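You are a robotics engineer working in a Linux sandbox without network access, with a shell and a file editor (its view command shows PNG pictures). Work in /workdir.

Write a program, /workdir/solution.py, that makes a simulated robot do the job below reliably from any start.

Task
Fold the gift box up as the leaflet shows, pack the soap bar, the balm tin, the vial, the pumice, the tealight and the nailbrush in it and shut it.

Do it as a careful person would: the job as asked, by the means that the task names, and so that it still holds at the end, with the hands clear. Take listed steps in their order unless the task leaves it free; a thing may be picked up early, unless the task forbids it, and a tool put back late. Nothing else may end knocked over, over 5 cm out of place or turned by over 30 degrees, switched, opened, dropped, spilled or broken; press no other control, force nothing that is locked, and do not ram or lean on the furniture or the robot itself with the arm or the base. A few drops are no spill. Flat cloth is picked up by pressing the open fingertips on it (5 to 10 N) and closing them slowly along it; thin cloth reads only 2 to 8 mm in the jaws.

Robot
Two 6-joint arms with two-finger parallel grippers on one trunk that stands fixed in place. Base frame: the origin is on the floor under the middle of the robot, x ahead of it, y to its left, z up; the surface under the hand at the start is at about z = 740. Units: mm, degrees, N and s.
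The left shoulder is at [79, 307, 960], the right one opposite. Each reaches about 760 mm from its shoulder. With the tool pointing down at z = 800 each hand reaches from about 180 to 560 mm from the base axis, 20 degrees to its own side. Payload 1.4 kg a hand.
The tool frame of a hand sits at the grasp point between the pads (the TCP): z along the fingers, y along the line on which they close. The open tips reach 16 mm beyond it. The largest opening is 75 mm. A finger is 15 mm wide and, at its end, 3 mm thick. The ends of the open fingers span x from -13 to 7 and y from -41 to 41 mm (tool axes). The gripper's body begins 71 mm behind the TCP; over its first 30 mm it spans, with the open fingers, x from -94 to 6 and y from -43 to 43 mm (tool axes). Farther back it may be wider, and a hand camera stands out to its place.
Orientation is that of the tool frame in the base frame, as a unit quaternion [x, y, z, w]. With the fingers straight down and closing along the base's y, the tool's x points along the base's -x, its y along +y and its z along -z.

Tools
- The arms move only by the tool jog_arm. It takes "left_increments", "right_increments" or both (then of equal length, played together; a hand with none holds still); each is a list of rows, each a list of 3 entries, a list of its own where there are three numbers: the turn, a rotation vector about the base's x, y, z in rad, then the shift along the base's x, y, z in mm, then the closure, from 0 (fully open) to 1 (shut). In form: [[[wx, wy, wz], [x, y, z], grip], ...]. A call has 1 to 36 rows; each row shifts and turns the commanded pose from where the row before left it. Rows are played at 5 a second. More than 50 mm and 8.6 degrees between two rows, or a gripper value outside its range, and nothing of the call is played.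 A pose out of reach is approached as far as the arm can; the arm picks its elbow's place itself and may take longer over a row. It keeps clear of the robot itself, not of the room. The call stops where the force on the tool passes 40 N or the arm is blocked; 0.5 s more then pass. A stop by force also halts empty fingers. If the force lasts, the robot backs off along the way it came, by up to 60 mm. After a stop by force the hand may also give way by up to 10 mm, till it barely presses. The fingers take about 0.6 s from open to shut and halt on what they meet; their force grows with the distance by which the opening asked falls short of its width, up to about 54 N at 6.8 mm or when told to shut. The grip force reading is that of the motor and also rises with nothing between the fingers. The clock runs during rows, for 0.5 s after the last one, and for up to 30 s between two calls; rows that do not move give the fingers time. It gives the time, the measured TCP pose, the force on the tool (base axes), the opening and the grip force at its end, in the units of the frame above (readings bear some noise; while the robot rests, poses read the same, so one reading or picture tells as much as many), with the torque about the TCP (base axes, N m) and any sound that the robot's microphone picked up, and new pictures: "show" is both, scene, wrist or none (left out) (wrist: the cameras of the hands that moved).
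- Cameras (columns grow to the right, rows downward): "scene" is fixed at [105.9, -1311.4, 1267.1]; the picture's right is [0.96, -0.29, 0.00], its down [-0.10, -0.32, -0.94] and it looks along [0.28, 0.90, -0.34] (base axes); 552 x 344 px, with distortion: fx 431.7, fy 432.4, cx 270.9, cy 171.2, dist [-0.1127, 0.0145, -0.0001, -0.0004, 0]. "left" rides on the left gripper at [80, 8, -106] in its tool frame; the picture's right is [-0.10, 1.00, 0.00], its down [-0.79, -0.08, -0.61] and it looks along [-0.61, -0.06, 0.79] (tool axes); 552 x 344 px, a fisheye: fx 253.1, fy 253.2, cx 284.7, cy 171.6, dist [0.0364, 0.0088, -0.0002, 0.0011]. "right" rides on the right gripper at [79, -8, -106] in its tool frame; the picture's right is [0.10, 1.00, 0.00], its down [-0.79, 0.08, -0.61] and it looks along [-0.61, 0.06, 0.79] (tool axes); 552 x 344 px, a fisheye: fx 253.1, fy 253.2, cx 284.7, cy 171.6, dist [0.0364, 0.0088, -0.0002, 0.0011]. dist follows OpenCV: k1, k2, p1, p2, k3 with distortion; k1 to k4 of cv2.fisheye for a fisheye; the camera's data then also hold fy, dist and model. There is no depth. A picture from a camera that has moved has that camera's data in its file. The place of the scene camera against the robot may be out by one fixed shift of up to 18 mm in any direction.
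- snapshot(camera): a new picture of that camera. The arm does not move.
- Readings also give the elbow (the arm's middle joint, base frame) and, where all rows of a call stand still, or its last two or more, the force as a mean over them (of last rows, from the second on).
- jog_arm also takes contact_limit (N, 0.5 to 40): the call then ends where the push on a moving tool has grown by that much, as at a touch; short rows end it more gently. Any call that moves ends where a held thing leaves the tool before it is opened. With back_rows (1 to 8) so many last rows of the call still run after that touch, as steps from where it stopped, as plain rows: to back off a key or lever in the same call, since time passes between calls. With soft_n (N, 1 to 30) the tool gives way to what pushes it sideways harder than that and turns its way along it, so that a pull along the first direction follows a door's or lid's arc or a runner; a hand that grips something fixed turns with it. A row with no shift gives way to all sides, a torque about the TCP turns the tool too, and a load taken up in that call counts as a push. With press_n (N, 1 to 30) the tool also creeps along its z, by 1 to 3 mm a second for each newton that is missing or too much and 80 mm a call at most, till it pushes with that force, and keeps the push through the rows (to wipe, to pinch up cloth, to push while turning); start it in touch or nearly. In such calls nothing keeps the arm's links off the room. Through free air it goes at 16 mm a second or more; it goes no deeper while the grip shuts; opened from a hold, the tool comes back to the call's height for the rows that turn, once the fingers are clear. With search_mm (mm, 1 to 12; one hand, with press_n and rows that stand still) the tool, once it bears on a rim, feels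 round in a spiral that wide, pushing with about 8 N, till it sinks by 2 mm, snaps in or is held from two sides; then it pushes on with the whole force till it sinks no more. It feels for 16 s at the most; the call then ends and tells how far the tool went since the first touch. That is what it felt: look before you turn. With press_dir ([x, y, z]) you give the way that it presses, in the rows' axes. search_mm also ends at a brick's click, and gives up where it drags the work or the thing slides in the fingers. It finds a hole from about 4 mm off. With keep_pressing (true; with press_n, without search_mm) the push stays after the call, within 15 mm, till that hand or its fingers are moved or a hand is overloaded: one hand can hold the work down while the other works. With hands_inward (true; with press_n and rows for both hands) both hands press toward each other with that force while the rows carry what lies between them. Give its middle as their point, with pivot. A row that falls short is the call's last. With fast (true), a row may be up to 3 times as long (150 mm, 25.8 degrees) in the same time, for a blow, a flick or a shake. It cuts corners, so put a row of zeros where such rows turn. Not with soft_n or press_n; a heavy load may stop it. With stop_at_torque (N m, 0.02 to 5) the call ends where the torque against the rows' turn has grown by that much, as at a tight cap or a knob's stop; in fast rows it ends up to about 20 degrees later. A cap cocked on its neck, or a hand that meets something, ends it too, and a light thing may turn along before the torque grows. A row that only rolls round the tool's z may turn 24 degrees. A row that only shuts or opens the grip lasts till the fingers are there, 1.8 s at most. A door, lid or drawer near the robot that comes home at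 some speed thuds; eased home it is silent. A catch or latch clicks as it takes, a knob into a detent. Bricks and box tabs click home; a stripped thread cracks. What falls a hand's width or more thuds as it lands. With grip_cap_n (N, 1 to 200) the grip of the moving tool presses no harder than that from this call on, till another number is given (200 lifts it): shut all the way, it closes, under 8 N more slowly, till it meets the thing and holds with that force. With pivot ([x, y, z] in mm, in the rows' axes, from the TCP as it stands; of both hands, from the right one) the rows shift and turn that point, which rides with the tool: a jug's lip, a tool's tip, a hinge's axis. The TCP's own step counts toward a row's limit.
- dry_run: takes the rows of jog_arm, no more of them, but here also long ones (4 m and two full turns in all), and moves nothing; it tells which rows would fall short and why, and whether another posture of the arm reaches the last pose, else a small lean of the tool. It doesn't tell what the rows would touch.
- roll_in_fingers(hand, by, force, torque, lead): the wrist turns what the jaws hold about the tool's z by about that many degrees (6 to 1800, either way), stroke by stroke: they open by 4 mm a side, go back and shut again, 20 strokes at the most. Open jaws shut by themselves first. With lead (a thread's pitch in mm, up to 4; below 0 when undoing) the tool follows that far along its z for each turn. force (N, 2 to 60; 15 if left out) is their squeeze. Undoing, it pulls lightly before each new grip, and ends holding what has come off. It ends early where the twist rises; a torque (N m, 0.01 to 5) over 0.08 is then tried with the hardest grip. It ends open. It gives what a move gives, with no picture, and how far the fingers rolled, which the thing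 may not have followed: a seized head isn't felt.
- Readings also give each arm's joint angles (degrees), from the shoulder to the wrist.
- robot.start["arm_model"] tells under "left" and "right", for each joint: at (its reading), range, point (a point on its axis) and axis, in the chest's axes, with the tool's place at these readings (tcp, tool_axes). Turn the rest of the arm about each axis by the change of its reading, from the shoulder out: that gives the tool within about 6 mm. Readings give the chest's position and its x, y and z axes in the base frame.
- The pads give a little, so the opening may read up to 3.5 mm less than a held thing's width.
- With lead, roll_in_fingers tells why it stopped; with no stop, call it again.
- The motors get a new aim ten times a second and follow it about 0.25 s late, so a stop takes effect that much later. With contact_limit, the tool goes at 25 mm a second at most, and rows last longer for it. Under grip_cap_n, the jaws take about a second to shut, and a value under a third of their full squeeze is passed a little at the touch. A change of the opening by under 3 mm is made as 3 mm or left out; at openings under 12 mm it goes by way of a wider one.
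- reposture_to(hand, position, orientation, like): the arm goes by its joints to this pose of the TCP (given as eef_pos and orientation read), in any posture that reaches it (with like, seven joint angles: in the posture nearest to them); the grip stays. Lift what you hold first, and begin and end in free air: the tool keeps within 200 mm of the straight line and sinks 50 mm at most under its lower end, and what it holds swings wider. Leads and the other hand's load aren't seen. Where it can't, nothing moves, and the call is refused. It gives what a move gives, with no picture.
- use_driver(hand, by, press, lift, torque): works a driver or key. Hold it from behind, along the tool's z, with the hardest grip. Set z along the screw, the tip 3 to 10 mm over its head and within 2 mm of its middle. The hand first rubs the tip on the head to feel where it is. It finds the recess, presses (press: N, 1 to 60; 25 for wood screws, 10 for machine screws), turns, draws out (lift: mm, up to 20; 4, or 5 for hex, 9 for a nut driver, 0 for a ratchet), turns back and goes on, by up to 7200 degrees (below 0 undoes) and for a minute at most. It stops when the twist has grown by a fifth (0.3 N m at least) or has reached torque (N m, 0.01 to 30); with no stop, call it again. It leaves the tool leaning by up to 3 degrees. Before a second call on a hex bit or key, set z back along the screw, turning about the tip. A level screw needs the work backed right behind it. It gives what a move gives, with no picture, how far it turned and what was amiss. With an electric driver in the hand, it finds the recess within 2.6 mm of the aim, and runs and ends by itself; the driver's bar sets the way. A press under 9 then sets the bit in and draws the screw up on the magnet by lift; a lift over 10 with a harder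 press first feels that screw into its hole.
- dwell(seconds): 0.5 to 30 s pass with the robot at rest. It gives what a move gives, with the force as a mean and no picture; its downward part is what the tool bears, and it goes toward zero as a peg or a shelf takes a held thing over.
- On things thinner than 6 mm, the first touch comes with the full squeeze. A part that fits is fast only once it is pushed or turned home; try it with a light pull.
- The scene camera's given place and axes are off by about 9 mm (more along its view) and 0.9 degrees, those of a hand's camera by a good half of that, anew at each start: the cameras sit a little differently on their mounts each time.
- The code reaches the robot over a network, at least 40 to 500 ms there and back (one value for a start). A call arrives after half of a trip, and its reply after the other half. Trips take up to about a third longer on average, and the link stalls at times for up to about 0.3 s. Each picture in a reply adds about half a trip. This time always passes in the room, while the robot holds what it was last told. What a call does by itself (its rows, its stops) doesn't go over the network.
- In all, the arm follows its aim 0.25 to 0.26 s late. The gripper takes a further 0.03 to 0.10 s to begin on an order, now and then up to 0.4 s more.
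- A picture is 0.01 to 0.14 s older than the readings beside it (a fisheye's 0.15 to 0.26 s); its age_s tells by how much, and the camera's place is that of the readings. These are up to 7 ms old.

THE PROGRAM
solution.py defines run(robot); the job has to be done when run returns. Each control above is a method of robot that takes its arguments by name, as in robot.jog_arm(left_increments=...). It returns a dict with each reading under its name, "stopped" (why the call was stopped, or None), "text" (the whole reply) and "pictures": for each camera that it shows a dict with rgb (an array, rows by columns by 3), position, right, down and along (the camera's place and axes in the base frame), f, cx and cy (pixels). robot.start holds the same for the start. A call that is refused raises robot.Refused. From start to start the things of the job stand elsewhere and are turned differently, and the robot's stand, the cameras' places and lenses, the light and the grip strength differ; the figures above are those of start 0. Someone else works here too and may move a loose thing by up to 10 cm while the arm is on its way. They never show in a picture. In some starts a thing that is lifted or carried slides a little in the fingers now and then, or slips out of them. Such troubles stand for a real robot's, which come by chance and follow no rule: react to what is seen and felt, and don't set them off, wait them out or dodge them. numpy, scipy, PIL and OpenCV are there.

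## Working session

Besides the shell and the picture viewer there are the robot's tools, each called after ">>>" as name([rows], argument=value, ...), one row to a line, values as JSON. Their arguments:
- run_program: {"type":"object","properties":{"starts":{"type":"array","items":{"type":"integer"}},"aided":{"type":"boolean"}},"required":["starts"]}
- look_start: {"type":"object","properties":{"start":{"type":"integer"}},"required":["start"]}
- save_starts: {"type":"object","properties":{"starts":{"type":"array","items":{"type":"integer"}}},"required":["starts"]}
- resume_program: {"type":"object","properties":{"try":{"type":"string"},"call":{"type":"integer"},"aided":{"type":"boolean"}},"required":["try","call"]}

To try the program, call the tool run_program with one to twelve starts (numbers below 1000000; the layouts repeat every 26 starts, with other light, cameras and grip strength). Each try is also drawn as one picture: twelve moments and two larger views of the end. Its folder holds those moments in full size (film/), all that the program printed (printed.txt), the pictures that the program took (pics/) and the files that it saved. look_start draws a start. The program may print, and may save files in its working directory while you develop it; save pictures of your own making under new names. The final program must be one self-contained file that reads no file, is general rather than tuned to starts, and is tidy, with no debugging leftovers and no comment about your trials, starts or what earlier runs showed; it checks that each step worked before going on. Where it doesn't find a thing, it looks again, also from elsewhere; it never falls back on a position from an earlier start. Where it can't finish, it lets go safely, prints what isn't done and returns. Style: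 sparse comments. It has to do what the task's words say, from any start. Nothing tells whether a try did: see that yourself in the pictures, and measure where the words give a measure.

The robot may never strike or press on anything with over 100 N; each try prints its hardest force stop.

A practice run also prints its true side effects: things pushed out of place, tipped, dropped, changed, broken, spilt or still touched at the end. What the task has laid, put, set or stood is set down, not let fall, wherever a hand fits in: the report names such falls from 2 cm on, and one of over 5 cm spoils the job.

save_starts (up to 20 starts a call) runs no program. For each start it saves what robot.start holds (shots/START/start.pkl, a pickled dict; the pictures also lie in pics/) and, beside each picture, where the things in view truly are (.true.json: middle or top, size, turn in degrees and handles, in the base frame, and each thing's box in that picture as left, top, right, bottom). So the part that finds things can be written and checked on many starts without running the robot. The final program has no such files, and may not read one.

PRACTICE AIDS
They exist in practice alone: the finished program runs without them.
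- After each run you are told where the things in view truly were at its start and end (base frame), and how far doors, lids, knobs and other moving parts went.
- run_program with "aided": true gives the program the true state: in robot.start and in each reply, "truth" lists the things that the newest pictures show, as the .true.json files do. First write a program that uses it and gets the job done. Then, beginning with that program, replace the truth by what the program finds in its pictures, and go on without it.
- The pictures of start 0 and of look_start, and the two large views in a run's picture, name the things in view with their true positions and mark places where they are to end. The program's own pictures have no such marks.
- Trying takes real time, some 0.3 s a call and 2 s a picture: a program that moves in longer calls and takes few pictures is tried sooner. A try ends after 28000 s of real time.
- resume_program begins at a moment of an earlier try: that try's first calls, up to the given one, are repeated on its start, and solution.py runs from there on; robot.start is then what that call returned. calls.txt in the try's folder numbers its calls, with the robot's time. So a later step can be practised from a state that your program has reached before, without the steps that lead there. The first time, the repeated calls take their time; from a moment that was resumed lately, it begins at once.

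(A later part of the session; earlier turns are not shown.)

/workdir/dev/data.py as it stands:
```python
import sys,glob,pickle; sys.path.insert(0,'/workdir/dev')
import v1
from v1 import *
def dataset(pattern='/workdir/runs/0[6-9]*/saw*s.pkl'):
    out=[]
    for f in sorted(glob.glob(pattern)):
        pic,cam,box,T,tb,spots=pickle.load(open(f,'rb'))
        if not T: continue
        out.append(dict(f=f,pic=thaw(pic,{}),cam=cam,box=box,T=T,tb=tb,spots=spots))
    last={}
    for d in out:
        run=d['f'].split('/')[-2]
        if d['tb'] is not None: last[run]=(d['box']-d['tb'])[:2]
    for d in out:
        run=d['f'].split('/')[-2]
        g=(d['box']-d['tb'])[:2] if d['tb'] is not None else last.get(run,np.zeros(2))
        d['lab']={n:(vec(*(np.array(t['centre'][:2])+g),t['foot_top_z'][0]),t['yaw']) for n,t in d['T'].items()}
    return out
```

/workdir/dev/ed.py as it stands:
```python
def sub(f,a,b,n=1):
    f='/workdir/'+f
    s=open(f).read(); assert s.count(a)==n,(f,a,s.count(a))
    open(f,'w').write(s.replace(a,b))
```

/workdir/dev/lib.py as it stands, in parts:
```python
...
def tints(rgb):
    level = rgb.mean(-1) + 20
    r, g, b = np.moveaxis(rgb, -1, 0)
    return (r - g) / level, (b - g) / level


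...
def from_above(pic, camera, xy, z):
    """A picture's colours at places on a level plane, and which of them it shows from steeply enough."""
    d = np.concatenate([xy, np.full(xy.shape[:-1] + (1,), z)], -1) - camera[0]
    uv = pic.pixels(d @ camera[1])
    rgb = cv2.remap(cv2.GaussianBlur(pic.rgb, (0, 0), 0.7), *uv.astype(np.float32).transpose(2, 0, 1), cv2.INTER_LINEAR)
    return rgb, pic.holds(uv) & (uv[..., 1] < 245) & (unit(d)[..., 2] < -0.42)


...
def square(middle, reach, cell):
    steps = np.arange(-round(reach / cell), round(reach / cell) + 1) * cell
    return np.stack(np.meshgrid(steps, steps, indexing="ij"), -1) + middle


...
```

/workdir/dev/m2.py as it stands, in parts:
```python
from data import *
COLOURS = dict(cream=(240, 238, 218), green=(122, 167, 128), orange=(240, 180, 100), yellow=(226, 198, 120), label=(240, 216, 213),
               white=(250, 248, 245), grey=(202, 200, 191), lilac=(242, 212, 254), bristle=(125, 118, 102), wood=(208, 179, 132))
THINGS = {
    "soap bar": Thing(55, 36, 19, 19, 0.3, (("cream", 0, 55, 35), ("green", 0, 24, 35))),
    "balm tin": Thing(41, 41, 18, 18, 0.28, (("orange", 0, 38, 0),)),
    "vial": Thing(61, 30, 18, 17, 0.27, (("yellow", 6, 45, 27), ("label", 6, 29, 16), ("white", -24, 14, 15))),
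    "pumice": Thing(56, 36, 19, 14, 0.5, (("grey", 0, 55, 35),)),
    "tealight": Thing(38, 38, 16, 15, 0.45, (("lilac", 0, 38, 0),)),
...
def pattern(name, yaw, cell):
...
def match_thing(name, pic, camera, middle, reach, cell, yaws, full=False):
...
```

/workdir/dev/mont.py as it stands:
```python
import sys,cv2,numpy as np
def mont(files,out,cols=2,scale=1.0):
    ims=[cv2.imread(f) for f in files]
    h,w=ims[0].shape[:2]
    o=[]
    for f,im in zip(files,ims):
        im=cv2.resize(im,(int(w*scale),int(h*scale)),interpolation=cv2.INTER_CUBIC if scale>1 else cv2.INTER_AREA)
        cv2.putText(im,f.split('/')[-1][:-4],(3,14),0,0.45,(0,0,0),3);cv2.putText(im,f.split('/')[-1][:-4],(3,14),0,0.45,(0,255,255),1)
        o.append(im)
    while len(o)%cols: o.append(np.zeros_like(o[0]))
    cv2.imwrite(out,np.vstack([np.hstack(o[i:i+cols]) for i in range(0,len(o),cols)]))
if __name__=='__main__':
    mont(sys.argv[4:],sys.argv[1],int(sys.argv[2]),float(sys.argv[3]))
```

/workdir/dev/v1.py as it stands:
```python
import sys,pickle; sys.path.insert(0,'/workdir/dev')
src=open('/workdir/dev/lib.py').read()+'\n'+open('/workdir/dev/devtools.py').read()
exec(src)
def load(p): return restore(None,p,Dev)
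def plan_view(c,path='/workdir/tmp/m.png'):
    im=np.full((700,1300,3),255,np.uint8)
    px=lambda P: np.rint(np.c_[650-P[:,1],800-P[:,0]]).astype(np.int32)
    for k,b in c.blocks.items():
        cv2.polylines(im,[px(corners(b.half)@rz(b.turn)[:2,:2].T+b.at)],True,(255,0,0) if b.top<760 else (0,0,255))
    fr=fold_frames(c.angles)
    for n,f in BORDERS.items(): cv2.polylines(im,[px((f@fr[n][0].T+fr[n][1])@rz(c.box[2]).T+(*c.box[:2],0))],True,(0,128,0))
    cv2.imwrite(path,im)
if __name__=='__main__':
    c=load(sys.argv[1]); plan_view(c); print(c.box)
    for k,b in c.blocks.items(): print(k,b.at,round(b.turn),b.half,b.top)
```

View /workdir/tmp/m.png

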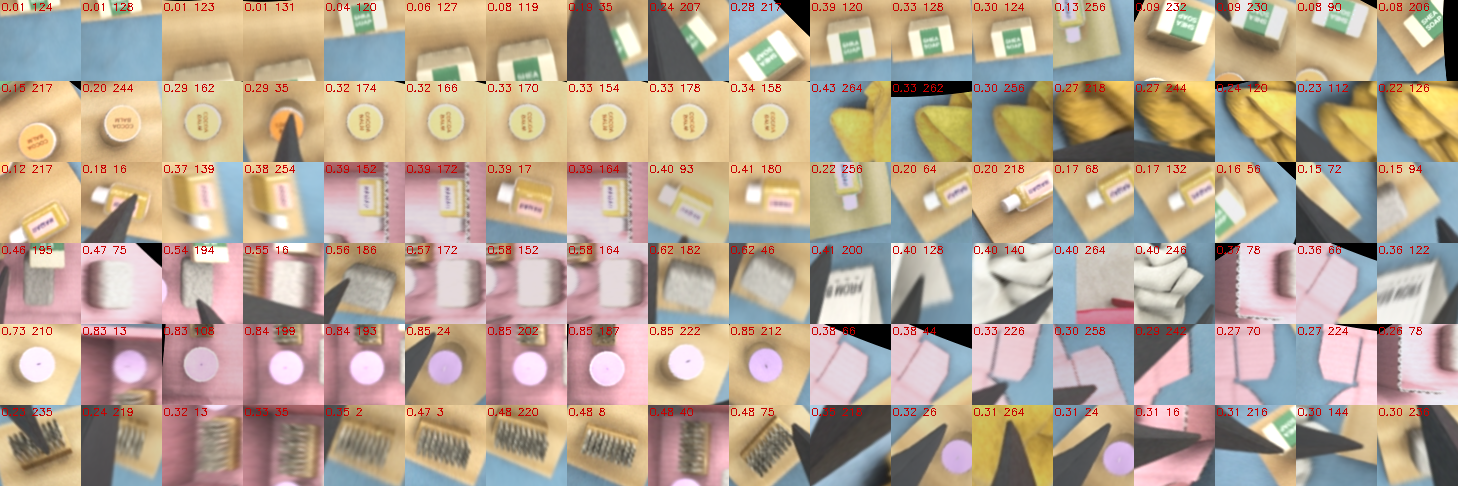

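```bash
cd /workdir/dev; python - <<'E'
from ed import sub
sub('data.py',"""    return out""","""    for d in out:
        offs=[(d['spots'][n][0]-v[0])[:2] for n,v in d['lab'].items() if n in d['spots']]
        offs=[o for o in offs if np.linalg.norm(o)<60]
        if offs and np.linalg.norm(np.median(offs,0))>9: d['lab']={}
    return out""")
E
cat > t28.py <<'E'
from m2 import *
D=dataset()
for name,t in THINGS.items():
    C={p[0]:[] for p in t.parts}
    for d in D:
        if name in d['lab']:
            at,yaw=d['lab'][name]
            r=match_thing(name,d['pic'],d['cam'],at,10,2,range(0,360 if name=='vial' else 180,12))
            if r.score<0.25: continue
            rgb,sh=from_above(d['pic'],d['cam'],square(r.at[:2],38,2),at[2]+t.mark)
            for p,m in zip(t.parts,pattern(name,int(r.turn),2)[1]): C[p[0]].append(np.median(rgb[m>0.9*m.max()],0))
    for k,v in C.items():
        v=np.array(v); a,b=tints(v); print(name,k,len(v),np.median(v,0),COLOURS[k],'g',np.percentile(v[:,1],(2,50,98)),'red',np.percentile(a,(2,50,98)).round(2).tolist(),'blue',np.percentile(b,(2,50,98)).round(2).tolist())
E
OMP_NUM_THREADS=1 python t28.py & OMP_NUM_THREADS=1 python m2.py pc=0.25; wait
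```

```text
soap bar  n117 pos 0.03 0.07 0.55 0.75 edge 0.10 0.64 0.83 col 0.00 0.49 0.64 | neg 0.15 0.18 0.45 other 0.16 0.27 | err 3.00 7.00 yaw 0.00 1.40 90.00
balm tin  n112 pos 0.19 0.48 0.53 0.71 edge 0.24 0.73 0.85 col 0.06 0.25 0.50 | neg 0.26 0.33 0.46 other 0.25 0.30 | err 3.00 6.07 yaw 0.00 0.00 0.00
soap bar cream 127 [244.5 244.5 230.5] (240, 238, 218) g [206.8 244.5 282.7] red [-0.08, 0.02, 0.05] blue [-0.12, -0.03, 0.09]
soap bar green 127 [142.1 187.1 148.6] (122, 167, 128) g [159.8 187.1 220.5] red [-0.34, -0.25, -0.16] blue [-0.27, -0.22, -0.15]
balm tin orange 116 [239.4 195.3 121.8] (240, 180, 100) g [165.5 195.3 222.4] red [0.02, 0.24, 0.41] blue [-0.45, -0.37, -0.28]
vial yellow 115 [225.3 202.5 147. ] (226, 198, 120) g [185.4 202.5 240.1] red [0.02, 0.12, 0.18] blue [-0.4, -0.26, -0.18]
vial label 115 [235.7 213.9 206.1] (240, 216, 213) g [194.4 213.9 251.9] red [-0.0, 0.08, 0.19] blue [-0.08, -0.04, -0.01]
vial white 115 [239.2 236.9 240. ] (250, 248, 245) g [210.  236.9 286.5] red [-0.08, 0.02, 0.04] blue [-0.03, 0.01, 0.09]
pumice grey 142 [213.2 209.9 202.5] (202, 200, 191) g [174.7 209.9 232.1] red [0.0, 0.02, 0.05] blue [-0.05, -0.03, 0.01]
tealight lilac 141 [236.1 215.9 246.1] (242, 212, 254) g [182.2 215.9 238.4] red [0.02, 0.12, 0.16] blue [0.01, 0.16, 0.22]
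nailbrush bristle 125 [125.7 117.4 101.9] (125, 118, 102) g [ 70.1 117.4 140.7] red [0.03, 0.07, 0.11] blue [-0.16, -0.11, -0.07]
vial      n100 pos 0.19 0.44 0.47 0.56 edge 0.28 0.53 0.64 col 0.16 0.49 0.59 | neg 0.22 0.24 0.27 other 0.25 0.28 | err 3.00 8.06 yaw 4.00 8.00 11.00
pumice    n115 pos 0.50 0.59 0.67 0.77 edge 0.53 0.68 0.78 col 0.71 0.83 0.92 | neg 0.38 0.42 0.44 other 0.60 0.65 | err 3.00 6.08 yaw 1.00 2.00 5.00
tealight  n101 pos 0.83 0.88 0.89 0.91 edge 0.85 0.91 0.95 col 0.60 0.81 0.88 | neg 0.28 0.35 0.39 other 0.39 0.43 | err 3.00 5.83 yaw 0.00 0.00 0.00
nailbrush n93 pos 0.29 0.36 0.50 0.69 edge 0.35 0.53 0.73 col 0.50 0.69 0.82 | neg 0.37 0.39 0.41 other 0.35 0.52 | err 3.16 7.69 yaw 1.00 2.00 88.00
110.32125782966614Traceback (most recent call last):
  File "<stdin>", line 2, in <module>
  File "/workdir/dev/ed.py", line 3, in sub
    s=open(f).read(); assert s.count(a)==n,(f,a,s.count(a))
      ~~~~^^^
FileNotFoundError: [Errno 2] No such file or directory: '/workdir/data.py'
```

```bash
cd /workdir/dev; python - <<'E'
from ed import sub
sub('dev/data.py',"""    return out""","""    for d in out:
        offs=[(d['spots'][n][0]-v[0])[:2] for n,v in d['lab'].items() if n in d['spots']]
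        offs=[o for o in offs if np.linalg.norm(o)<160]
        if offs and np.linalg.norm(np.median(offs,0))>9: d['lab']={}
    return out""")
sub('dev/m2.py',"""cream=(240, 238, 218), green=(122, 167, 128), orange=(240, 180, 100), yellow=(226, 198, 120), label=(240, 216, 213),
               white=(250, 248, 245), grey=(202, 200, 191), lilac=(242, 212, 254), bristle=(125, 118, 102)""","""cream=(245, 243, 228), green=(140, 185, 146), orange=(245, 196, 122), yellow=(228, 203, 145), label=(238, 215, 207),
               white=(242, 240, 240), grey=(210, 207, 199), lilac=(242, 214, 252), bristle=(122, 114, 98)""")
E
OMP_NUM_THREADS=1 python m2.py pc=0.4 eps=0.02 > ../tmp/ga.txt & OMP_NUM_THREADS=1 python m2.py pc=0.4; wait; cat ../tmp/ga.txt
```

```text
soap bar  n116 pos 0.01 0.04 0.55 0.71 edge 0.10 0.69 0.83 col 0.01 0.59 0.68 | neg 0.11 0.14 0.41 other 0.13 0.23 | err 3.00 7.00 yaw 0.00 1.00 88.00
balm tin  n110 pos 0.28 0.46 0.52 0.64 edge 0.53 0.76 0.84 col 0.15 0.28 0.57 | neg 0.26 0.27 0.35 other 0.26 0.30 | err 3.00 6.11 yaw 0.00 0.00 0.00
vial      n98 pos 0.19 0.44 0.47 0.55 edge 0.28 0.54 0.64 col 0.39 0.60 0.69 | neg 0.21 0.23 0.26 other 0.24 0.27 | err 3.00 7.62 yaw 4.00 8.00 13.00
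pumice    n115 pos 0.47 0.57 0.66 0.76 edge 0.53 0.68 0.78 col 0.73 0.87 0.91 | neg 0.34 0.40 0.42 other 0.54 0.59 | err 3.00 6.08 yaw 1.00 2.00 5.00
tealight  n101 pos 0.81 0.83 0.85 0.89 edge 0.85 0.91 0.95 col 0.68 0.76 0.87 | neg 0.24 0.32 0.39 other 0.28 0.33 | err 3.00 5.83 yaw 0.00 0.00 0.00
nailbrush n93 pos 0.24 0.34 0.49 0.67 edge 0.27 0.53 0.73 col 0.47 0.70 0.80 | neg 0.30 0.34 0.36 other 0.30 0.49 | err 3.16 7.21 yaw 1.00 2.00 83.00
94.64861226081848
soap bar  n116 pos 0.01 0.04 0.49 0.64 edge 0.09 0.63 0.76 col 0.01 0.59 0.68 | neg 0.10 0.12 0.35 other 0.11 0.20 | err 3.00 6.36 yaw 0.00 1.00 90.00
balm tin  n110 pos 0.26 0.40 0.46 0.56 edge 0.47 0.60 0.71 col 0.14 0.28 0.57 | neg 0.23 0.25 0.31 other 0.21 0.24 | err 2.91 6.11 yaw 0.00 0.00 0.00
vial      n98 pos 0.17 0.36 0.38 0.46 edge 0.25 0.44 0.54 col 0.39 0.60 0.69 | neg 0.17 0.19 0.25 other 0.19 0.24 | err 3.08 7.75 yaw 3.00 9.00 13.00
pumice    n115 pos 0.34 0.44 0.50 0.64 edge 0.36 0.53 0.66 col 0.73 0.87 0.91 | neg 0.29 0.33 0.36 other 0.48 0.53 | err 3.00 6.32 yaw 1.00 2.00 5.00
tealight  n101 pos 0.71 0.75 0.76 0.82 edge 0.72 0.81 0.89 col 0.68 0.76 0.87 | neg 0.21 0.27 0.31 other 0.23 0.27 | err 3.00 5.83 yaw 0.00 0.00 0.00
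nailbrush n93 pos 0.23 0.26 0.39 0.57 edge 0.28 0.42 0.63 col 0.47 0.70 0.80 | neg 0.27 0.30 0.32 other 0.24 0.40 | err 3.16 7.69 yaw 1.00 2.00 88.00
98.28858947753906
```

View /workdir/tmp/m.png

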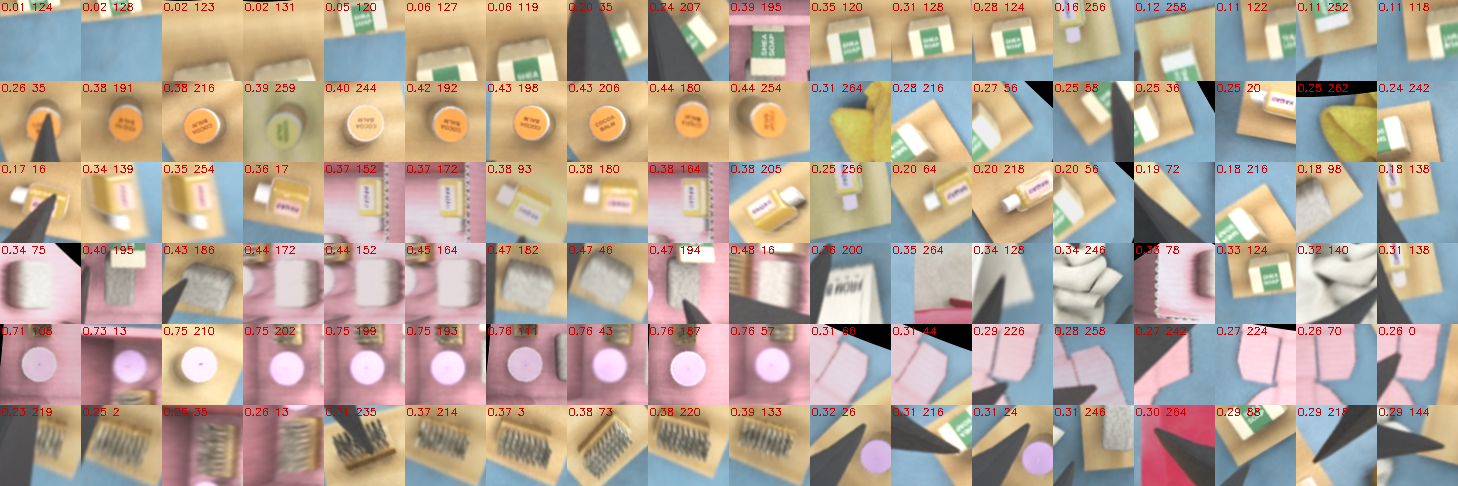

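```bash
cd /workdir/dev; cat > t29.py <<'E'
from data import *
np.set_printoptions(precision=3,suppress=True,linewidth=170)
for d in dataset('/workdir/runs/066_start39/saw05[123]*s.pkl'):
    p=d['pic']; print(d['f'][-9:],d['cam'][0].round(0),d['cam'][1][:,2],{k:v for k,v in p.__dict__.items() if k in('position','along')},d['T'].get('soap bar',{}).get('centre'),d['T'].get('soap bar',{}).get('box'))
E
python t29.py; ls ../runs/066_start39/pics | tail -30 | tr '\n' ' '; sed -n '514,530p' ../runs/066_start39/calls.txt; python dev/mont.py 2>/dev/null; cd ..; python dev/mont.py tmp/m.png 3 1 runs/066_start39/saw05{16,18,20,22,24,26}s.jpg
```

```text
0514s.pkl [ 348.   99. 1009.] [ 0.047 -0.616 -0.786] {} [678.0, 344.0, 757.0] None
0516s.pkl [479. 336. 904.] [ 0.924  0.005 -0.383] {} [678.0, 344.0, 757.0] None
0518s.pkl [532. 326. 889.] [ 0.922  0.101 -0.375] {} [678.0, 344.0, 757.0] None
0520s.pkl [481. 335. 904.] [ 0.924  0.001 -0.383] {} [678.0, 344.0, 757.0] None
0522s.pkl [505. 331. 890.] [ 0.926  0.062 -0.371] {} [678.0, 344.0, 757.0] None
0524s.pkl [481. 338. 901.] [ 0.921  0.    -0.39 ] {} [678.0, 344.0, 757.0] None
0526s.pkl [537. 330. 897.] [ 0.931  0.096 -0.352] {} [678.0, 344.0, 757.0] None
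0528s.pkl [481. 337. 904.] [ 0.917 -0.001 -0.398] {} [678.0, 344.0, 757.0] None
0530s.pkl [434. 336. 945.] [ 0.916  0.003 -0.4  ] {} [678.0, 344.0, 757.0] None
0532s.pkl [485. 338. 906.] [ 0.927  0.004 -0.375] {} [678.0, 344.0, 757.0] None
0534s.pkl [537. 326. 891.] [ 0.929  0.098 -0.357] {} [678.0, 344.0, 757.0] None
0536s.pkl [482. 337. 906.] [ 0.925 -0.003 -0.38 ] {} [678.0, 344.0, 757.0] None
0538s.pkl [433. 335. 943.] [ 0.919 -0.002 -0.394] {} [678.0, 344.0, 757.0] None
569_left.json 569_left.png 571_left.json 571_left.png 573_left.json 573_left.png 575_left.json 575_left.png 577_left.json 577_left.png 579_left.json 579_left.png 581_left.json 581_left.png 583_left.json 583_left.png 585_left.json 585_left.png 587_left.json 587_left.png 589_left.json 589_left.png 591_left.json 591_left.png 593_left.json 593_left.png 595_left.json 595_left.png 597_left.json 597_left.png 514 1165.3 s snapshot
515 1170.1 s jog_arm
516 1170.3 s snapshot
517 1172.6 s jog_arm
518 1172.8 s snapshot
519 1174.9 s jog_arm
520 1175.2 s snapshot
521 1177.4 s jog_arm
522 1177.6 s snapshot
523 1179.6 s jog_arm
524 1179.9 s snapshot
525 1182.3 s jog_arm
526 1182.5 s snapshot
527 1184.5 s jog_arm
528 1184.7 s snapshot
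529 1186.8 s jog_arm
530 1187.0 s snapshot
```

View /workdir/tmp/m.png

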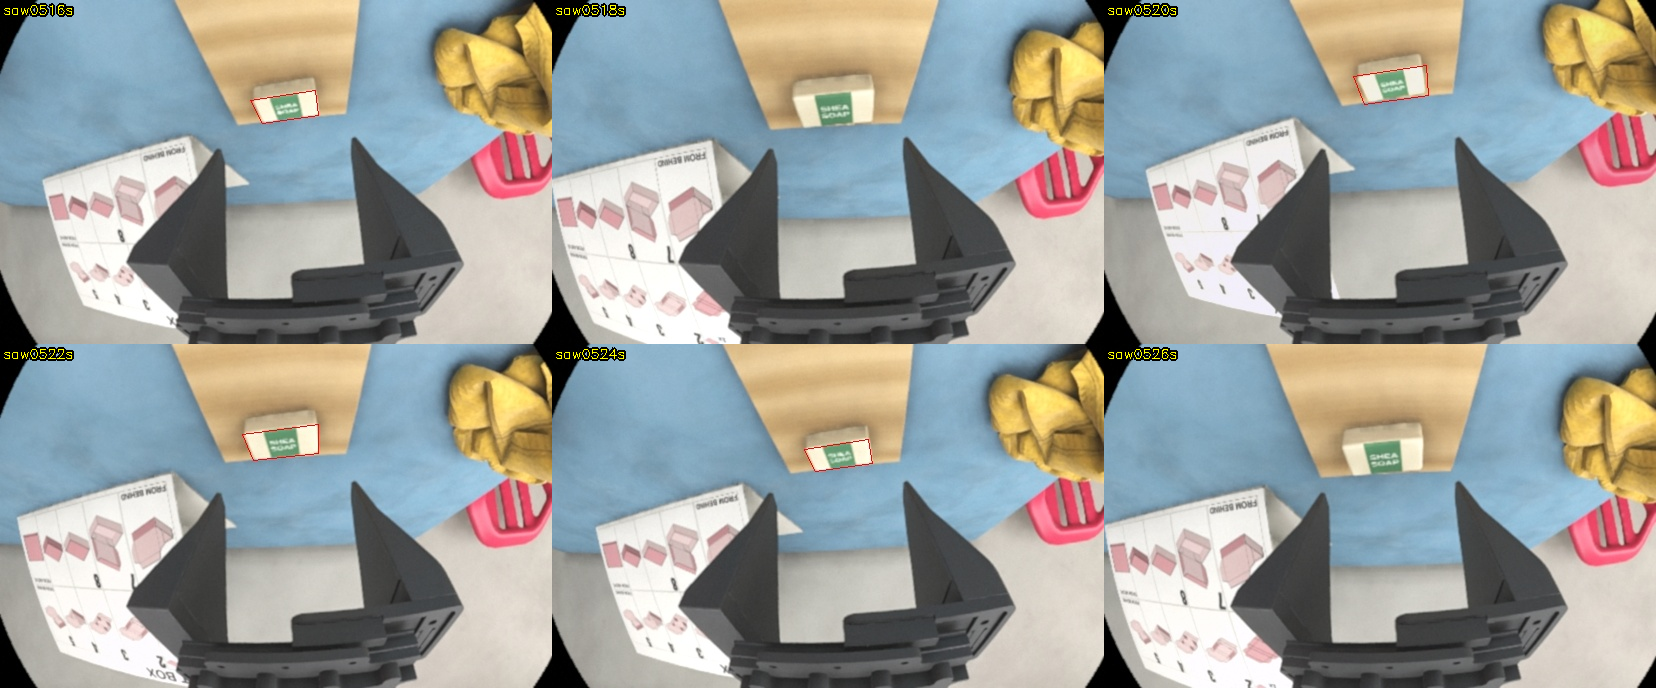

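```bash
cd /workdir; ls runs/066_start39/pics/*.json | wc -l; ls -la --time-style=full-iso runs/066_start39/pics | sed -n '1,12p'; for n in 516 518 520 522 524 526 528; do python - <<E
import json
d=json.load(open('runs/066_start39/pics/${n}_left.json')); print($n,{k:v for k,v in d.items() if k not in ('dist','fx','fy','cx','cy','f','model','right','down','width','height')})
E
done; tail -3 runs/066_start39/calls.txt
```

```text
76
total 20036
drwxr-xr-x 2 agent agent   4096 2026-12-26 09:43:28.513734380 +0000 .
drwxr-xr-x 4 agent agent   4096 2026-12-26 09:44:45.903042455 +0000 ..
-rw-r--r-- 1 agent agent    271 1970-01-01 00:00:00.000000000 +0000 000_left.json
-rw-r--r-- 1 agent agent 245519 1970-01-01 00:00:00.000000000 +0000 000_left.png
-rw-r--r-- 1 agent agent    274 1970-01-01 00:00:00.000000000 +0000 000_right.json
-rw-r--r-- 1 agent agent 286041 1970-01-01 00:00:00.000000000 +0000 000_right.png
-rw-r--r-- 1 agent agent    275 1970-01-01 00:00:00.000000000 +0000 000_scene.json
-rw-r--r-- 1 agent agent 269101 1970-01-01 00:00:00.000000000 +0000 000_scene.png
-rw-r--r-- 1 agent agent    271 1970-01-01 00:00:00.000000000 +0000 002_left.json
-rw-r--r-- 1 agent agent 246918 1970-01-01 00:00:00.000000000 +0000 002_left.png
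-rw-r--r-- 1 agent agent    271 1970-01-01 00:00:00.000000000 +0000 005_left.json
541 1201.6 s jog_arm
542 1201.8 s snapshot
543 1205.3 s jog_armTraceback (most recent call last):
  File "<stdin>", line 2, in <module>
FileNotFoundError: [Errno 2] No such file or directory: 'runs/066_start39/pics/516_left.json'
Traceback (most recent call last):
  File "<stdin>", line 2, in <module>
FileNotFoundError: [Errno 2] No such file or directory: 'runs/066_start39/pics/518_left.json'
Traceback (most recent call last):
  File "<stdin>", line 2, in <module>
FileNotFoundError: [Errno 2] No such file or directory: 'runs/066_start39/pics/520_left.json'
Traceback (most recent call last):
  File "<stdin>", line 2, in <module>
FileNotFoundError: [Errno 2] No such file or directory: 'runs/066_start39/pics/522_left.json'
Traceback (most recent call last):
  File "<stdin>", line 2, in <module>
FileNotFoundError: [Errno 2] No such file or directory: 'runs/066_start39/pics/524_left.json'
Traceback (most recent call last):
  File "<stdin>", line 2, in <module>
FileNotFoundError: [Errno 2] No such file or directory: 'runs/066_start39/pics/526_left.json'
Traceback (most recent call last):
  File "<stdin>", line 2, in <module>
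FileNotFoundError: [Errno 2] No such file or directory: 'runs/066_start39/pics/528_left.json'
```

```bash
cd /workdir; ls runs/066_start39/pics/*.json | tail -16 | while read f; do echo $(basename $f) $(cat $f | tr -d ' \n' | cut -c1-260); done; grep -n "class Picture" -A28 src/a_geom.py
```

```text
550_left.json {"position":[544.1,437.0,915.7],"right":[0.9097,0.393,0.1344],"down":[0.0982,-0.5179,0.8498],"along":[0.4036,-0.7598,-0.5097],"f":253.1,"cx":284.7,"cy":171.6,"fy":253.2,"dist":[0.0364,0.0088,-0.0002,0.0011],"model":"fisheye","age_s":0.24}
569_left.json {"position":[353.7,86.9,1004.9],"right":[0.996,0.0576,0.0676],"down":[-0.0035,-0.7349,0.6782],"along":[0.0887,-0.6758,-0.7318],"f":253.1,"cx":284.7,"cy":171.6,"fy":253.2,"dist":[0.0364,0.0088,-0.0002,0.0011],"model":"fisheye","age_s":0.235}
571_left.json {"position":[490.6,336.7,905.2],"right":[0.0123,0.9969,0.0781],"down":[0.2864,-0.0784,0.955],"along":[0.958,0.0107,-0.2864],"f":253.1,"cx":284.7,"cy":171.6,"fy":253.2,"dist":[0.0364,0.0088,-0.0002,0.0011],"model":"fisheye","age_s":0.216}
573_left.json {"position":[541.1,325.6,886.7],"right":[-0.0872,0.9941,0.0654],"down":[0.2968,-0.0367,0.9543],"along":[0.9509,0.1026,-0.2918],"f":253.1,"cx":284.7,"cy":171.6,"fy":253.2,"dist":[0.0364,0.0088,-0.0002,0.0011],"model":"fisheye","age_s":0.241}
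575_left.json {"position":[496.1,336.4,907.3],"right":[0.0197,0.9966,0.0797],"down":[0.275,-0.082,0.958],"along":[0.9612,0.003,-0.2757],"f":253.1,"cx":284.7,"cy":171.6,"fy":253.2,"dist":[0.0364,0.0088,-0.0002,0.0011],"model":"fisheye","age_s":0.213}
577_left.json {"position":[517.4,332.2,891.6],"right":[-0.0496,0.9963,0.0695],"down":[0.2767,-0.0531,0.9595],"along":[0.9597,0.0668,-0.2731],"f":253.1,"cx":284.7,"cy":171.6,"fy":253.2,"dist":[0.0364,0.0088,-0.0002,0.0011],"model":"fisheye","age_s":0.225}
579_left.json {"position":[492.2,338.7,902.7],"right":[0.0212,0.9967,0.0783],"down":[0.293,-0.0811,0.9527],"along":[0.9559,0.0027,-0.2937],"f":253.1,"cx":284.7,"cy":171.6,"fy":253.2,"dist":[0.0364,0.0088,-0.0002,0.0011],"model":"fisheye","age_s":0.239}
581_left.json {"position":[548.6,329.1,899.2],"right":[-0.084,0.9946,0.0609],"down":[0.2648,-0.0366,0.9636],"along":[0.9606,0.0972,-0.2603],"f":253.1,"cx":284.7,"cy":171.6,"fy":253.2,"dist":[0.0364,0.0088,-0.0002,0.0011],"model":"fisheye","age_s":0.231}
583_left.json {"position":[496.3,337.9,907.7],"right":[0.0204,0.997,0.0745],"down":[0.2877,-0.0772,0.9546],"along":[0.9575,0.002,-0.2884],"f":253.1,"cx":284.7,"cy":171.6,"fy":253.2,"dist":[0.0364,0.0088,-0.0002,0.0011],"model":"fisheye","age_s":0.229}
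585_left.json {"position":[445.0,336.6,945.5],"right":[0.0188,0.9971,0.0737],"down":[0.3036,-0.0759,0.9498],"along":[0.9526,0.0046,-0.3041],"f":253.1,"cx":284.7,"cy":171.6,"fy":253.2,"dist":[0.0364,0.0088,-0.0002,0.0011],"model":"fisheye","age_s":0.24}
587_left.json {"position":[496.6,337.7,907.3],"right":[0.0177,0.9971,0.0745],"down":[0.2771,-0.0765,0.9577],"along":[0.9606,0.0036,-0.2778],"f":253.1,"cx":284.7,"cy":171.6,"fy":253.2,"dist":[0.0364,0.0088,-0.0002,0.0011],"model":"fisheye","age_s":0.238}
589_left.json {"position":[545.5,324.8,889.9],"right":[-0.0837,0.9945,0.063],"down":[0.286,-0.0366,0.9576],"along":[0.9545,0.0982,-0.2813],"f":253.1,"cx":284.7,"cy":171.6,"fy":253.2,"dist":[0.0364,0.0088,-0.0002,0.0011],"model":"fisheye","age_s":0.234}
591_left.json {"position":[494.8,337.6,908.5],"right":[0.0214,0.997,0.0743],"down":[0.277,-0.0772,0.9578],"along":[0.9607,0.0001,-0.2778],"f":253.1,"cx":284.7,"cy":171.6,"fy":253.2,"dist":[0.0364,0.0088,-0.0002,0.0011],"model":"fisheye","age_s":0.219}
593_left.json {"position":[444.4,336.0,943.6],"right":[0.0222,0.9971,0.0725],"down":[0.2977,-0.0757,0.9517],"along":[0.9545,0.0006,-0.2986],"f":253.1,"cx":284.7,"cy":171.6,"fy":253.2,"dist":[0.0364,0.0088,-0.0002,0.0011],"model":"fisheye","age_s":0.234}
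595_left.json {"position":[498.0,338.2,908.9],"right":[0.0201,0.997,0.0741],"down":[0.2732,-0.0768,0.9589],"along":[0.9618,0.0009,-0.2739],"f":253.1,"cx":284.7,"cy":171.6,"fy":253.2,"dist":[0.0364,0.0088,-0.0002,0.0011],"model":"fisheye","age_s":0.216}
597_left.json {"position":[548.4,326.1,898.7],"right":[-0.0851,0.9942,0.0656],"down":[0.2694,-0.0404,0.9622],"along":[0.9592,0.0996,-0.2644],"f":253.1,"cx":284.7,"cy":171.6,"fy":253.2,"dist":[0.0364,0.0088,-0.0002,0.0011],"model":"fisheye","age_s":0.232}
87:class Picture:
88-    """A hand camera's picture with its fisheye lens; points are given in the camera's axes."""
89-
90-    def __init__(self, data, rgb, white):
91-        self.rgb, self.white = rgb, white
92-        self.k = np.asarray(data["dist"], float)
93-        self.f = vec(data["f"], data["fy"])
94-        self.c = vec(data["cx"], data["cy"])
95-        self.size = vec(*self.rgb.shape[1::-1])
96-
97-    def stretch(self, t):
98-        k = self.k
99-        return 1 + t ** 2 * (k[0] + t ** 2 * (k[1] + t ** 2 * (k[2] + t ** 2 * k[3])))
100-
101-    def pixels(self, X):
102-        r = np.hypot(X[..., 0], X[..., 1]) + 1e-9
103-        t = np.arctan2(r, X[..., 2])
104-        return X[..., :2] * (t * self.stretch(t) / r)[..., None] * self.f + self.c
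105-
106-    def holds(self, uv, rim=4):
107-        inside = np.all((uv > rim) & (uv < self.size - 1 - rim), axis=-1)
108-        return inside & (np.linalg.norm(uv - self.c, axis=-1) < 285 - rim)
```

```bash
cd /workdir; wc -l src/*.py dev/m2.py dev/data.py; cat src/g_survey.py
```

```text
   108 src/a_geom.py
   111 src/b_arm.py
    78 src/c_box.py
   248 src/d_see.py
   179 src/e_cell.py
   383 src/f_moves.py
   148 src/g_look.py
   172 src/g_survey.py
   538 src/h_fold.py
   131 src/i_pack.py
   117 src/j_job.py
    12 src/z_run.py
    95 dev/m2.py
    22 dev/data.py
  2342 total


# ---------------------------------------------------------------- the things to pack

COLOURS = dict(cream=(240, 240, 225), green=(122, 167, 128), orange=(235, 175, 100), yellow=(226, 198, 120), label=(240, 216, 213),
               white=(255, 255, 255), grey=(202, 200, 191), lilac=(242, 212, 254), bristle=(125, 118, 102), wood=(208, 179, 132))
# Sizes, the height of its pattern, the least match that counts, and the pattern's parts: colour, place, length, width (0: a disc).
Thing = namedtuple("Thing", "long wide high mark least parts")
THINGS = {
    "soap bar": Thing(55, 36, 19, 19, 0.3, (("cream", 0, 55, 36), ("green", 0, 24, 36))),
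    "balm tin": Thing(41, 41, 18, 18, 0.28, (("orange", 0, 37, 0),)),
    "vial": Thing(61, 30, 18, 17, 0.27, (("yellow", 5, 41, 24), ("label", 6, 29, 16), ("white", -24, 12, 14))),
    "pumice": Thing(56, 36, 19, 12, 0.5, (("grey", 0, 56, 37), ("grey", 0, 20, 37))),
    "tealight": Thing(38, 38, 16, 15, 0.45, (("lilac", 0, 38, 0),)),
    "nailbrush": Thing(62, 28, 19, 15, 0.4, (("bristle", 0, 56, 22),)),
}
BOARD, BOARD_TOP = vec(130, 60), TABLE + 8
# Where a thing lies (x, y and the height that it rests on), its heading, and how well its pattern matched.
Spot = namedtuple("Spot", "at turn score")


def likeness(rgb, colour, white=255):
    """How much each colour is like a named one, from 0 to 1, in a picture that clips at white."""
    seen, known = np.minimum(rgb, white), np.minimum(COLOURS[colour], white)
    (red, blue), (red0, blue0) = tints(seen), tints(known)
    light = np.log((seen.mean(-1) + 1) / known.mean())
    light /= np.where(light > 0, 0.25, 0.7 if colour == "bristle" else 0.3)
    return np.exp(-((red - red0) ** 2 + (blue - blue0) ** 2) / (2 * 0.065 ** 2) - light ** 2 / 2).astype(np.float32)


def square(middle, reach, cell):
    steps = np.arange(-round(reach / cell), round(reach / cell) + 1) * cell
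    return np.stack(np.meshgrid(steps, steps, indexing="ij"), -1) + middle


@lru_cache(maxsize=None)
def pattern(name, yaw, cell):
    """For each part of a thing a kernel that asks for its colour there and for none of it round about."""
    along, across = np.moveaxis(square(0, 42, cell) @ rz(yaw)[:2, :2], -1, 0)
    painted, zones = {}, []
    for colour, at, long, wide in THINGS[name].parts:
        out = np.maximum(np.abs(along - at) - long / 2, np.abs(across) - wide / 2) if wide else np.hypot(along - at, across) - long / 2
        inside = np.clip(0.5 - out / cell, 0, 1)
        painted = {c: mask * (1 - inside) for c, mask in painted.items()}
        painted[colour] = painted.get(colour, 0) + inside
        zones.append((colour, inside, np.clip(0.5 - (out - 6) / cell, 0, 1)))
    masks = [(colour, inside * painted[colour], near * (1 - painted[colour])) for colour, inside, near in zones]
    return [(colour, (part / part.sum() - rim / rim.sum()).astype(np.float32)) for colour, part, rim in masks]


def match_thing(name, pic, camera, middle, reach, cell, yaws):
    thing, best = THINGS[name], Spot(middle, 0, 0)
    rgb, shown = from_above(pic, camera, square(middle[:2], reach + 42, cell), middle[2] + thing.mark)
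    like = {part[0]: likeness(rgb, part[0], pic.white) * shown for part in thing.parts}
    for yaw in yaws if thing.long > thing.wide else (0,):
        parts = [cv2.matchTemplate(like[colour], kernel, cv2.TM_CCORR) for colour, kernel in pattern(name, int(yaw), cell)]
        score = np.maximum(parts, 0).prod(0) ** (1 / len(parts))
        if score.max() > best.score:
            place = square(middle[:2], reach, cell)[np.unravel_index(score.argmax(), score.shape)]
            best = Spot(vec(*place, middle[2]), yaw, score.max())
    return best


def spot_thing(name, pic, camera, middle, reach):
    """The best match for a thing within reach of a place, lying at that place's height."""
    rough = match_thing(name, pic, camera, middle, reach, 2, range(0, 360, 12))
    return match_thing(name, pic, camera, rough.at, 4, 1, rough.turn + np.arange(-12, 13, 2))


def corners(half):
    return half * vec((1, 1), (-1, 1), (-1, -1), (1, -1))


class Surveyor(Looker):
    """Knows where the boards, the things on them and whatever else is on the table lie."""

    def __init__(self, robot):
        super().__init__(robot)
        self.boards, self.spots = [], {}

    def find_boards(self):
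        wood = self.votes(lambda rgb, pic: (likeness(rgb, "wood", pic.white) > 0.2) - 1.0 * is_table(rgb), BOARD_TOP)
        self.boards = []
        for _ in range(2):
            share, at = best_match(wood, [corners(BOARD)], range(0, 180, 2))
            if share > 0.35:
                self.boards.append(Block(at[:2], at[2], BOARD, BOARD_TOP))
                wood[beyond(self.boards[-1], GRID) < 0] = -1

    def find_clutter(self):
        """Blocks round all that stands on the table besides the blank, the boards and the things."""
        votes = self.votes(lambda rgb, pic: is_table(rgb) - 0.02 * (is_ground(rgb) | is_card(rgb)))
        parts = ndimage.label(ndimage.binary_opening(votes > 0, iterations=2))[0]
        table = np.argwhere(parts == np.bincount(parts[parts > 0]).argmax())
        top = cv2.fillConvexPoly(np.zeros(votes.shape, np.uint8), cv2.convexHull(table[:, ::-1].astype(np.int32)), 1)
        flat = (GRID - self.box[:2]) @ rz(self.box[2])[:2, :2]
        known = [outside(name, flat) for name in PANELS] + [beyond(block, GRID) for block in self.boards]
        known += [np.linalg.norm(GRID - spot.at[:2], axis=-1) - 35 for spot in self.spots.values()]
        parts, count = ndimage.label(ndimage.binary_opening((votes < 0) & (top > 0) & (np.min(known, 0) > 10), iterations=3))
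        blocks = []
        for k in range(1, count + 1):
            at, size, angle = cv2.minAreaRect(GRID[parts == k].astype(np.float32))
            half = vec(*size) / 2 + 4
            blocks += [Block(vec(*at), angle, half, TABLE + 45), Block(vec(*at), angle, np.maximum(half - 25, 0), TABLE + min(120, 2 * min(half)))]
        return blocks

    def in_tray(self, at, margin=0):
        return (np.abs(self.to_box(at)[0][:2] - (2, 0)) < vec(72, 103) - margin).all()

    def spot_things(self, arm, pic, middle, reach):
        """Note the things that a picture shows near a place, and name them."""
        camera, found, sure = arm.camera(), {}, {}
        for name, thing in THINGS.items():
            spot = spot_thing(name, pic, camera, vec(*middle[:2], TABLE + 5), reach)
            around = square(spot.at[:2], 44, 4)
            rgb = from_above(pic, camera, around, BOARD_TOP)[0][np.linalg.norm(around - spot.at[:2], axis=-1) > 36]
            wood = (likeness(rgb, "wood", pic.white) > 0.2).mean() > 0.3
            height = TABLE + CARD if self.in_tray(spot.at) else BOARD_TOP if wood else TABLE
            found[name] = spot_thing(name, pic, camera, vec(*spot.at[:2], height), 8)
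            expected = name in self.spots and np.linalg.norm((found[name].at - self.spots[name].at)[:2]) < 12
            sure[name] = found[name].score / thing.least * (1.8 if expected else 1)
        seen = []
        for name in sorted(found, key=lambda n: -sure[n]):
            if sure[name] > 1 and all(np.linalg.norm(found[name].at - found[n].at) > 25 for n in seen):
                seen.append(name)
                self.set_spot(name, found[name])
        self.spotted(arm, pic, found, seen)
        return seen

    def spotted(self, *a):
        pass

    def set_spot(self, name, spot):
        thing, self.spots[name] = THINGS[name], spot
        self.blocks[name] = Block(spot.at[:2], spot.turn, vec(thing.long, thing.wide) / 2, spot.at[2] + thing.high)

    def nearest_arm(self, at):
        return self.left if at[1] > self.box[1] / 2 else self.right

    def look_for_things(self, arm, place, far, reach, shun=()):
        if self.in_tray(place, -60):
            self.park(self.other(arm))
        aim, yaw = self.view(arm, self.to_box(vec(*place[:2], BOARD_TOP + 10))[0], far, 0, 0, shun=shun)
        return self.spot_things(arm, self.photograph(arm, aim), place, reach), yaw

    def search(self, names, near):
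        """Look for things near a place first, then over the box, then all over the table, with either camera."""
        places = sorted((vec(x, y, TABLE) for x in (300, 450, 600) for y in range(-525, 526, 150)), key=lambda p: np.linalg.norm(p[:2] - near[:2]))
        looks = [(self.nearest_arm(p), p) for p in [near, *places[:4], self.to_world(np.zeros(3))[0], *places[4:]]]
        looks.insert(3, (self.other(looks[0][0]), near))
        for arm, place in looks:
            try:
                names = set(names) - set(self.look_for_things(arm, place, 290, 150)[0])
            except Trouble:
                continue
            if not names:
                return
        raise Trouble("not to be found: " + ", ".join(sorted(names)))

    def survey(self):
        self.blocks["unknown"] = Block(WORK[:2], 0, vec(900, 900), TABLE + 30)
        self.find_box()
        self.calibrate()
        self.find_boards()
        for board in self.boards:
            self.look_for_things(self.nearest_arm(board.at), vec(*board.at, TABLE), 290, 130)
        missing = [name for name in THINGS if name not in self.spots]
        if missing:
            bare = min(self.boards or [TRUNK], key=lambda b: sum(beyond(b, spot.at[:2]) < 0 for spot in self.spots.values()))
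            self.search(missing, vec(*bare.at, TABLE))
        del self.blocks["unknown"]
        self.blocks.update(enumerate(self.boards + self.find_clutter()))
```

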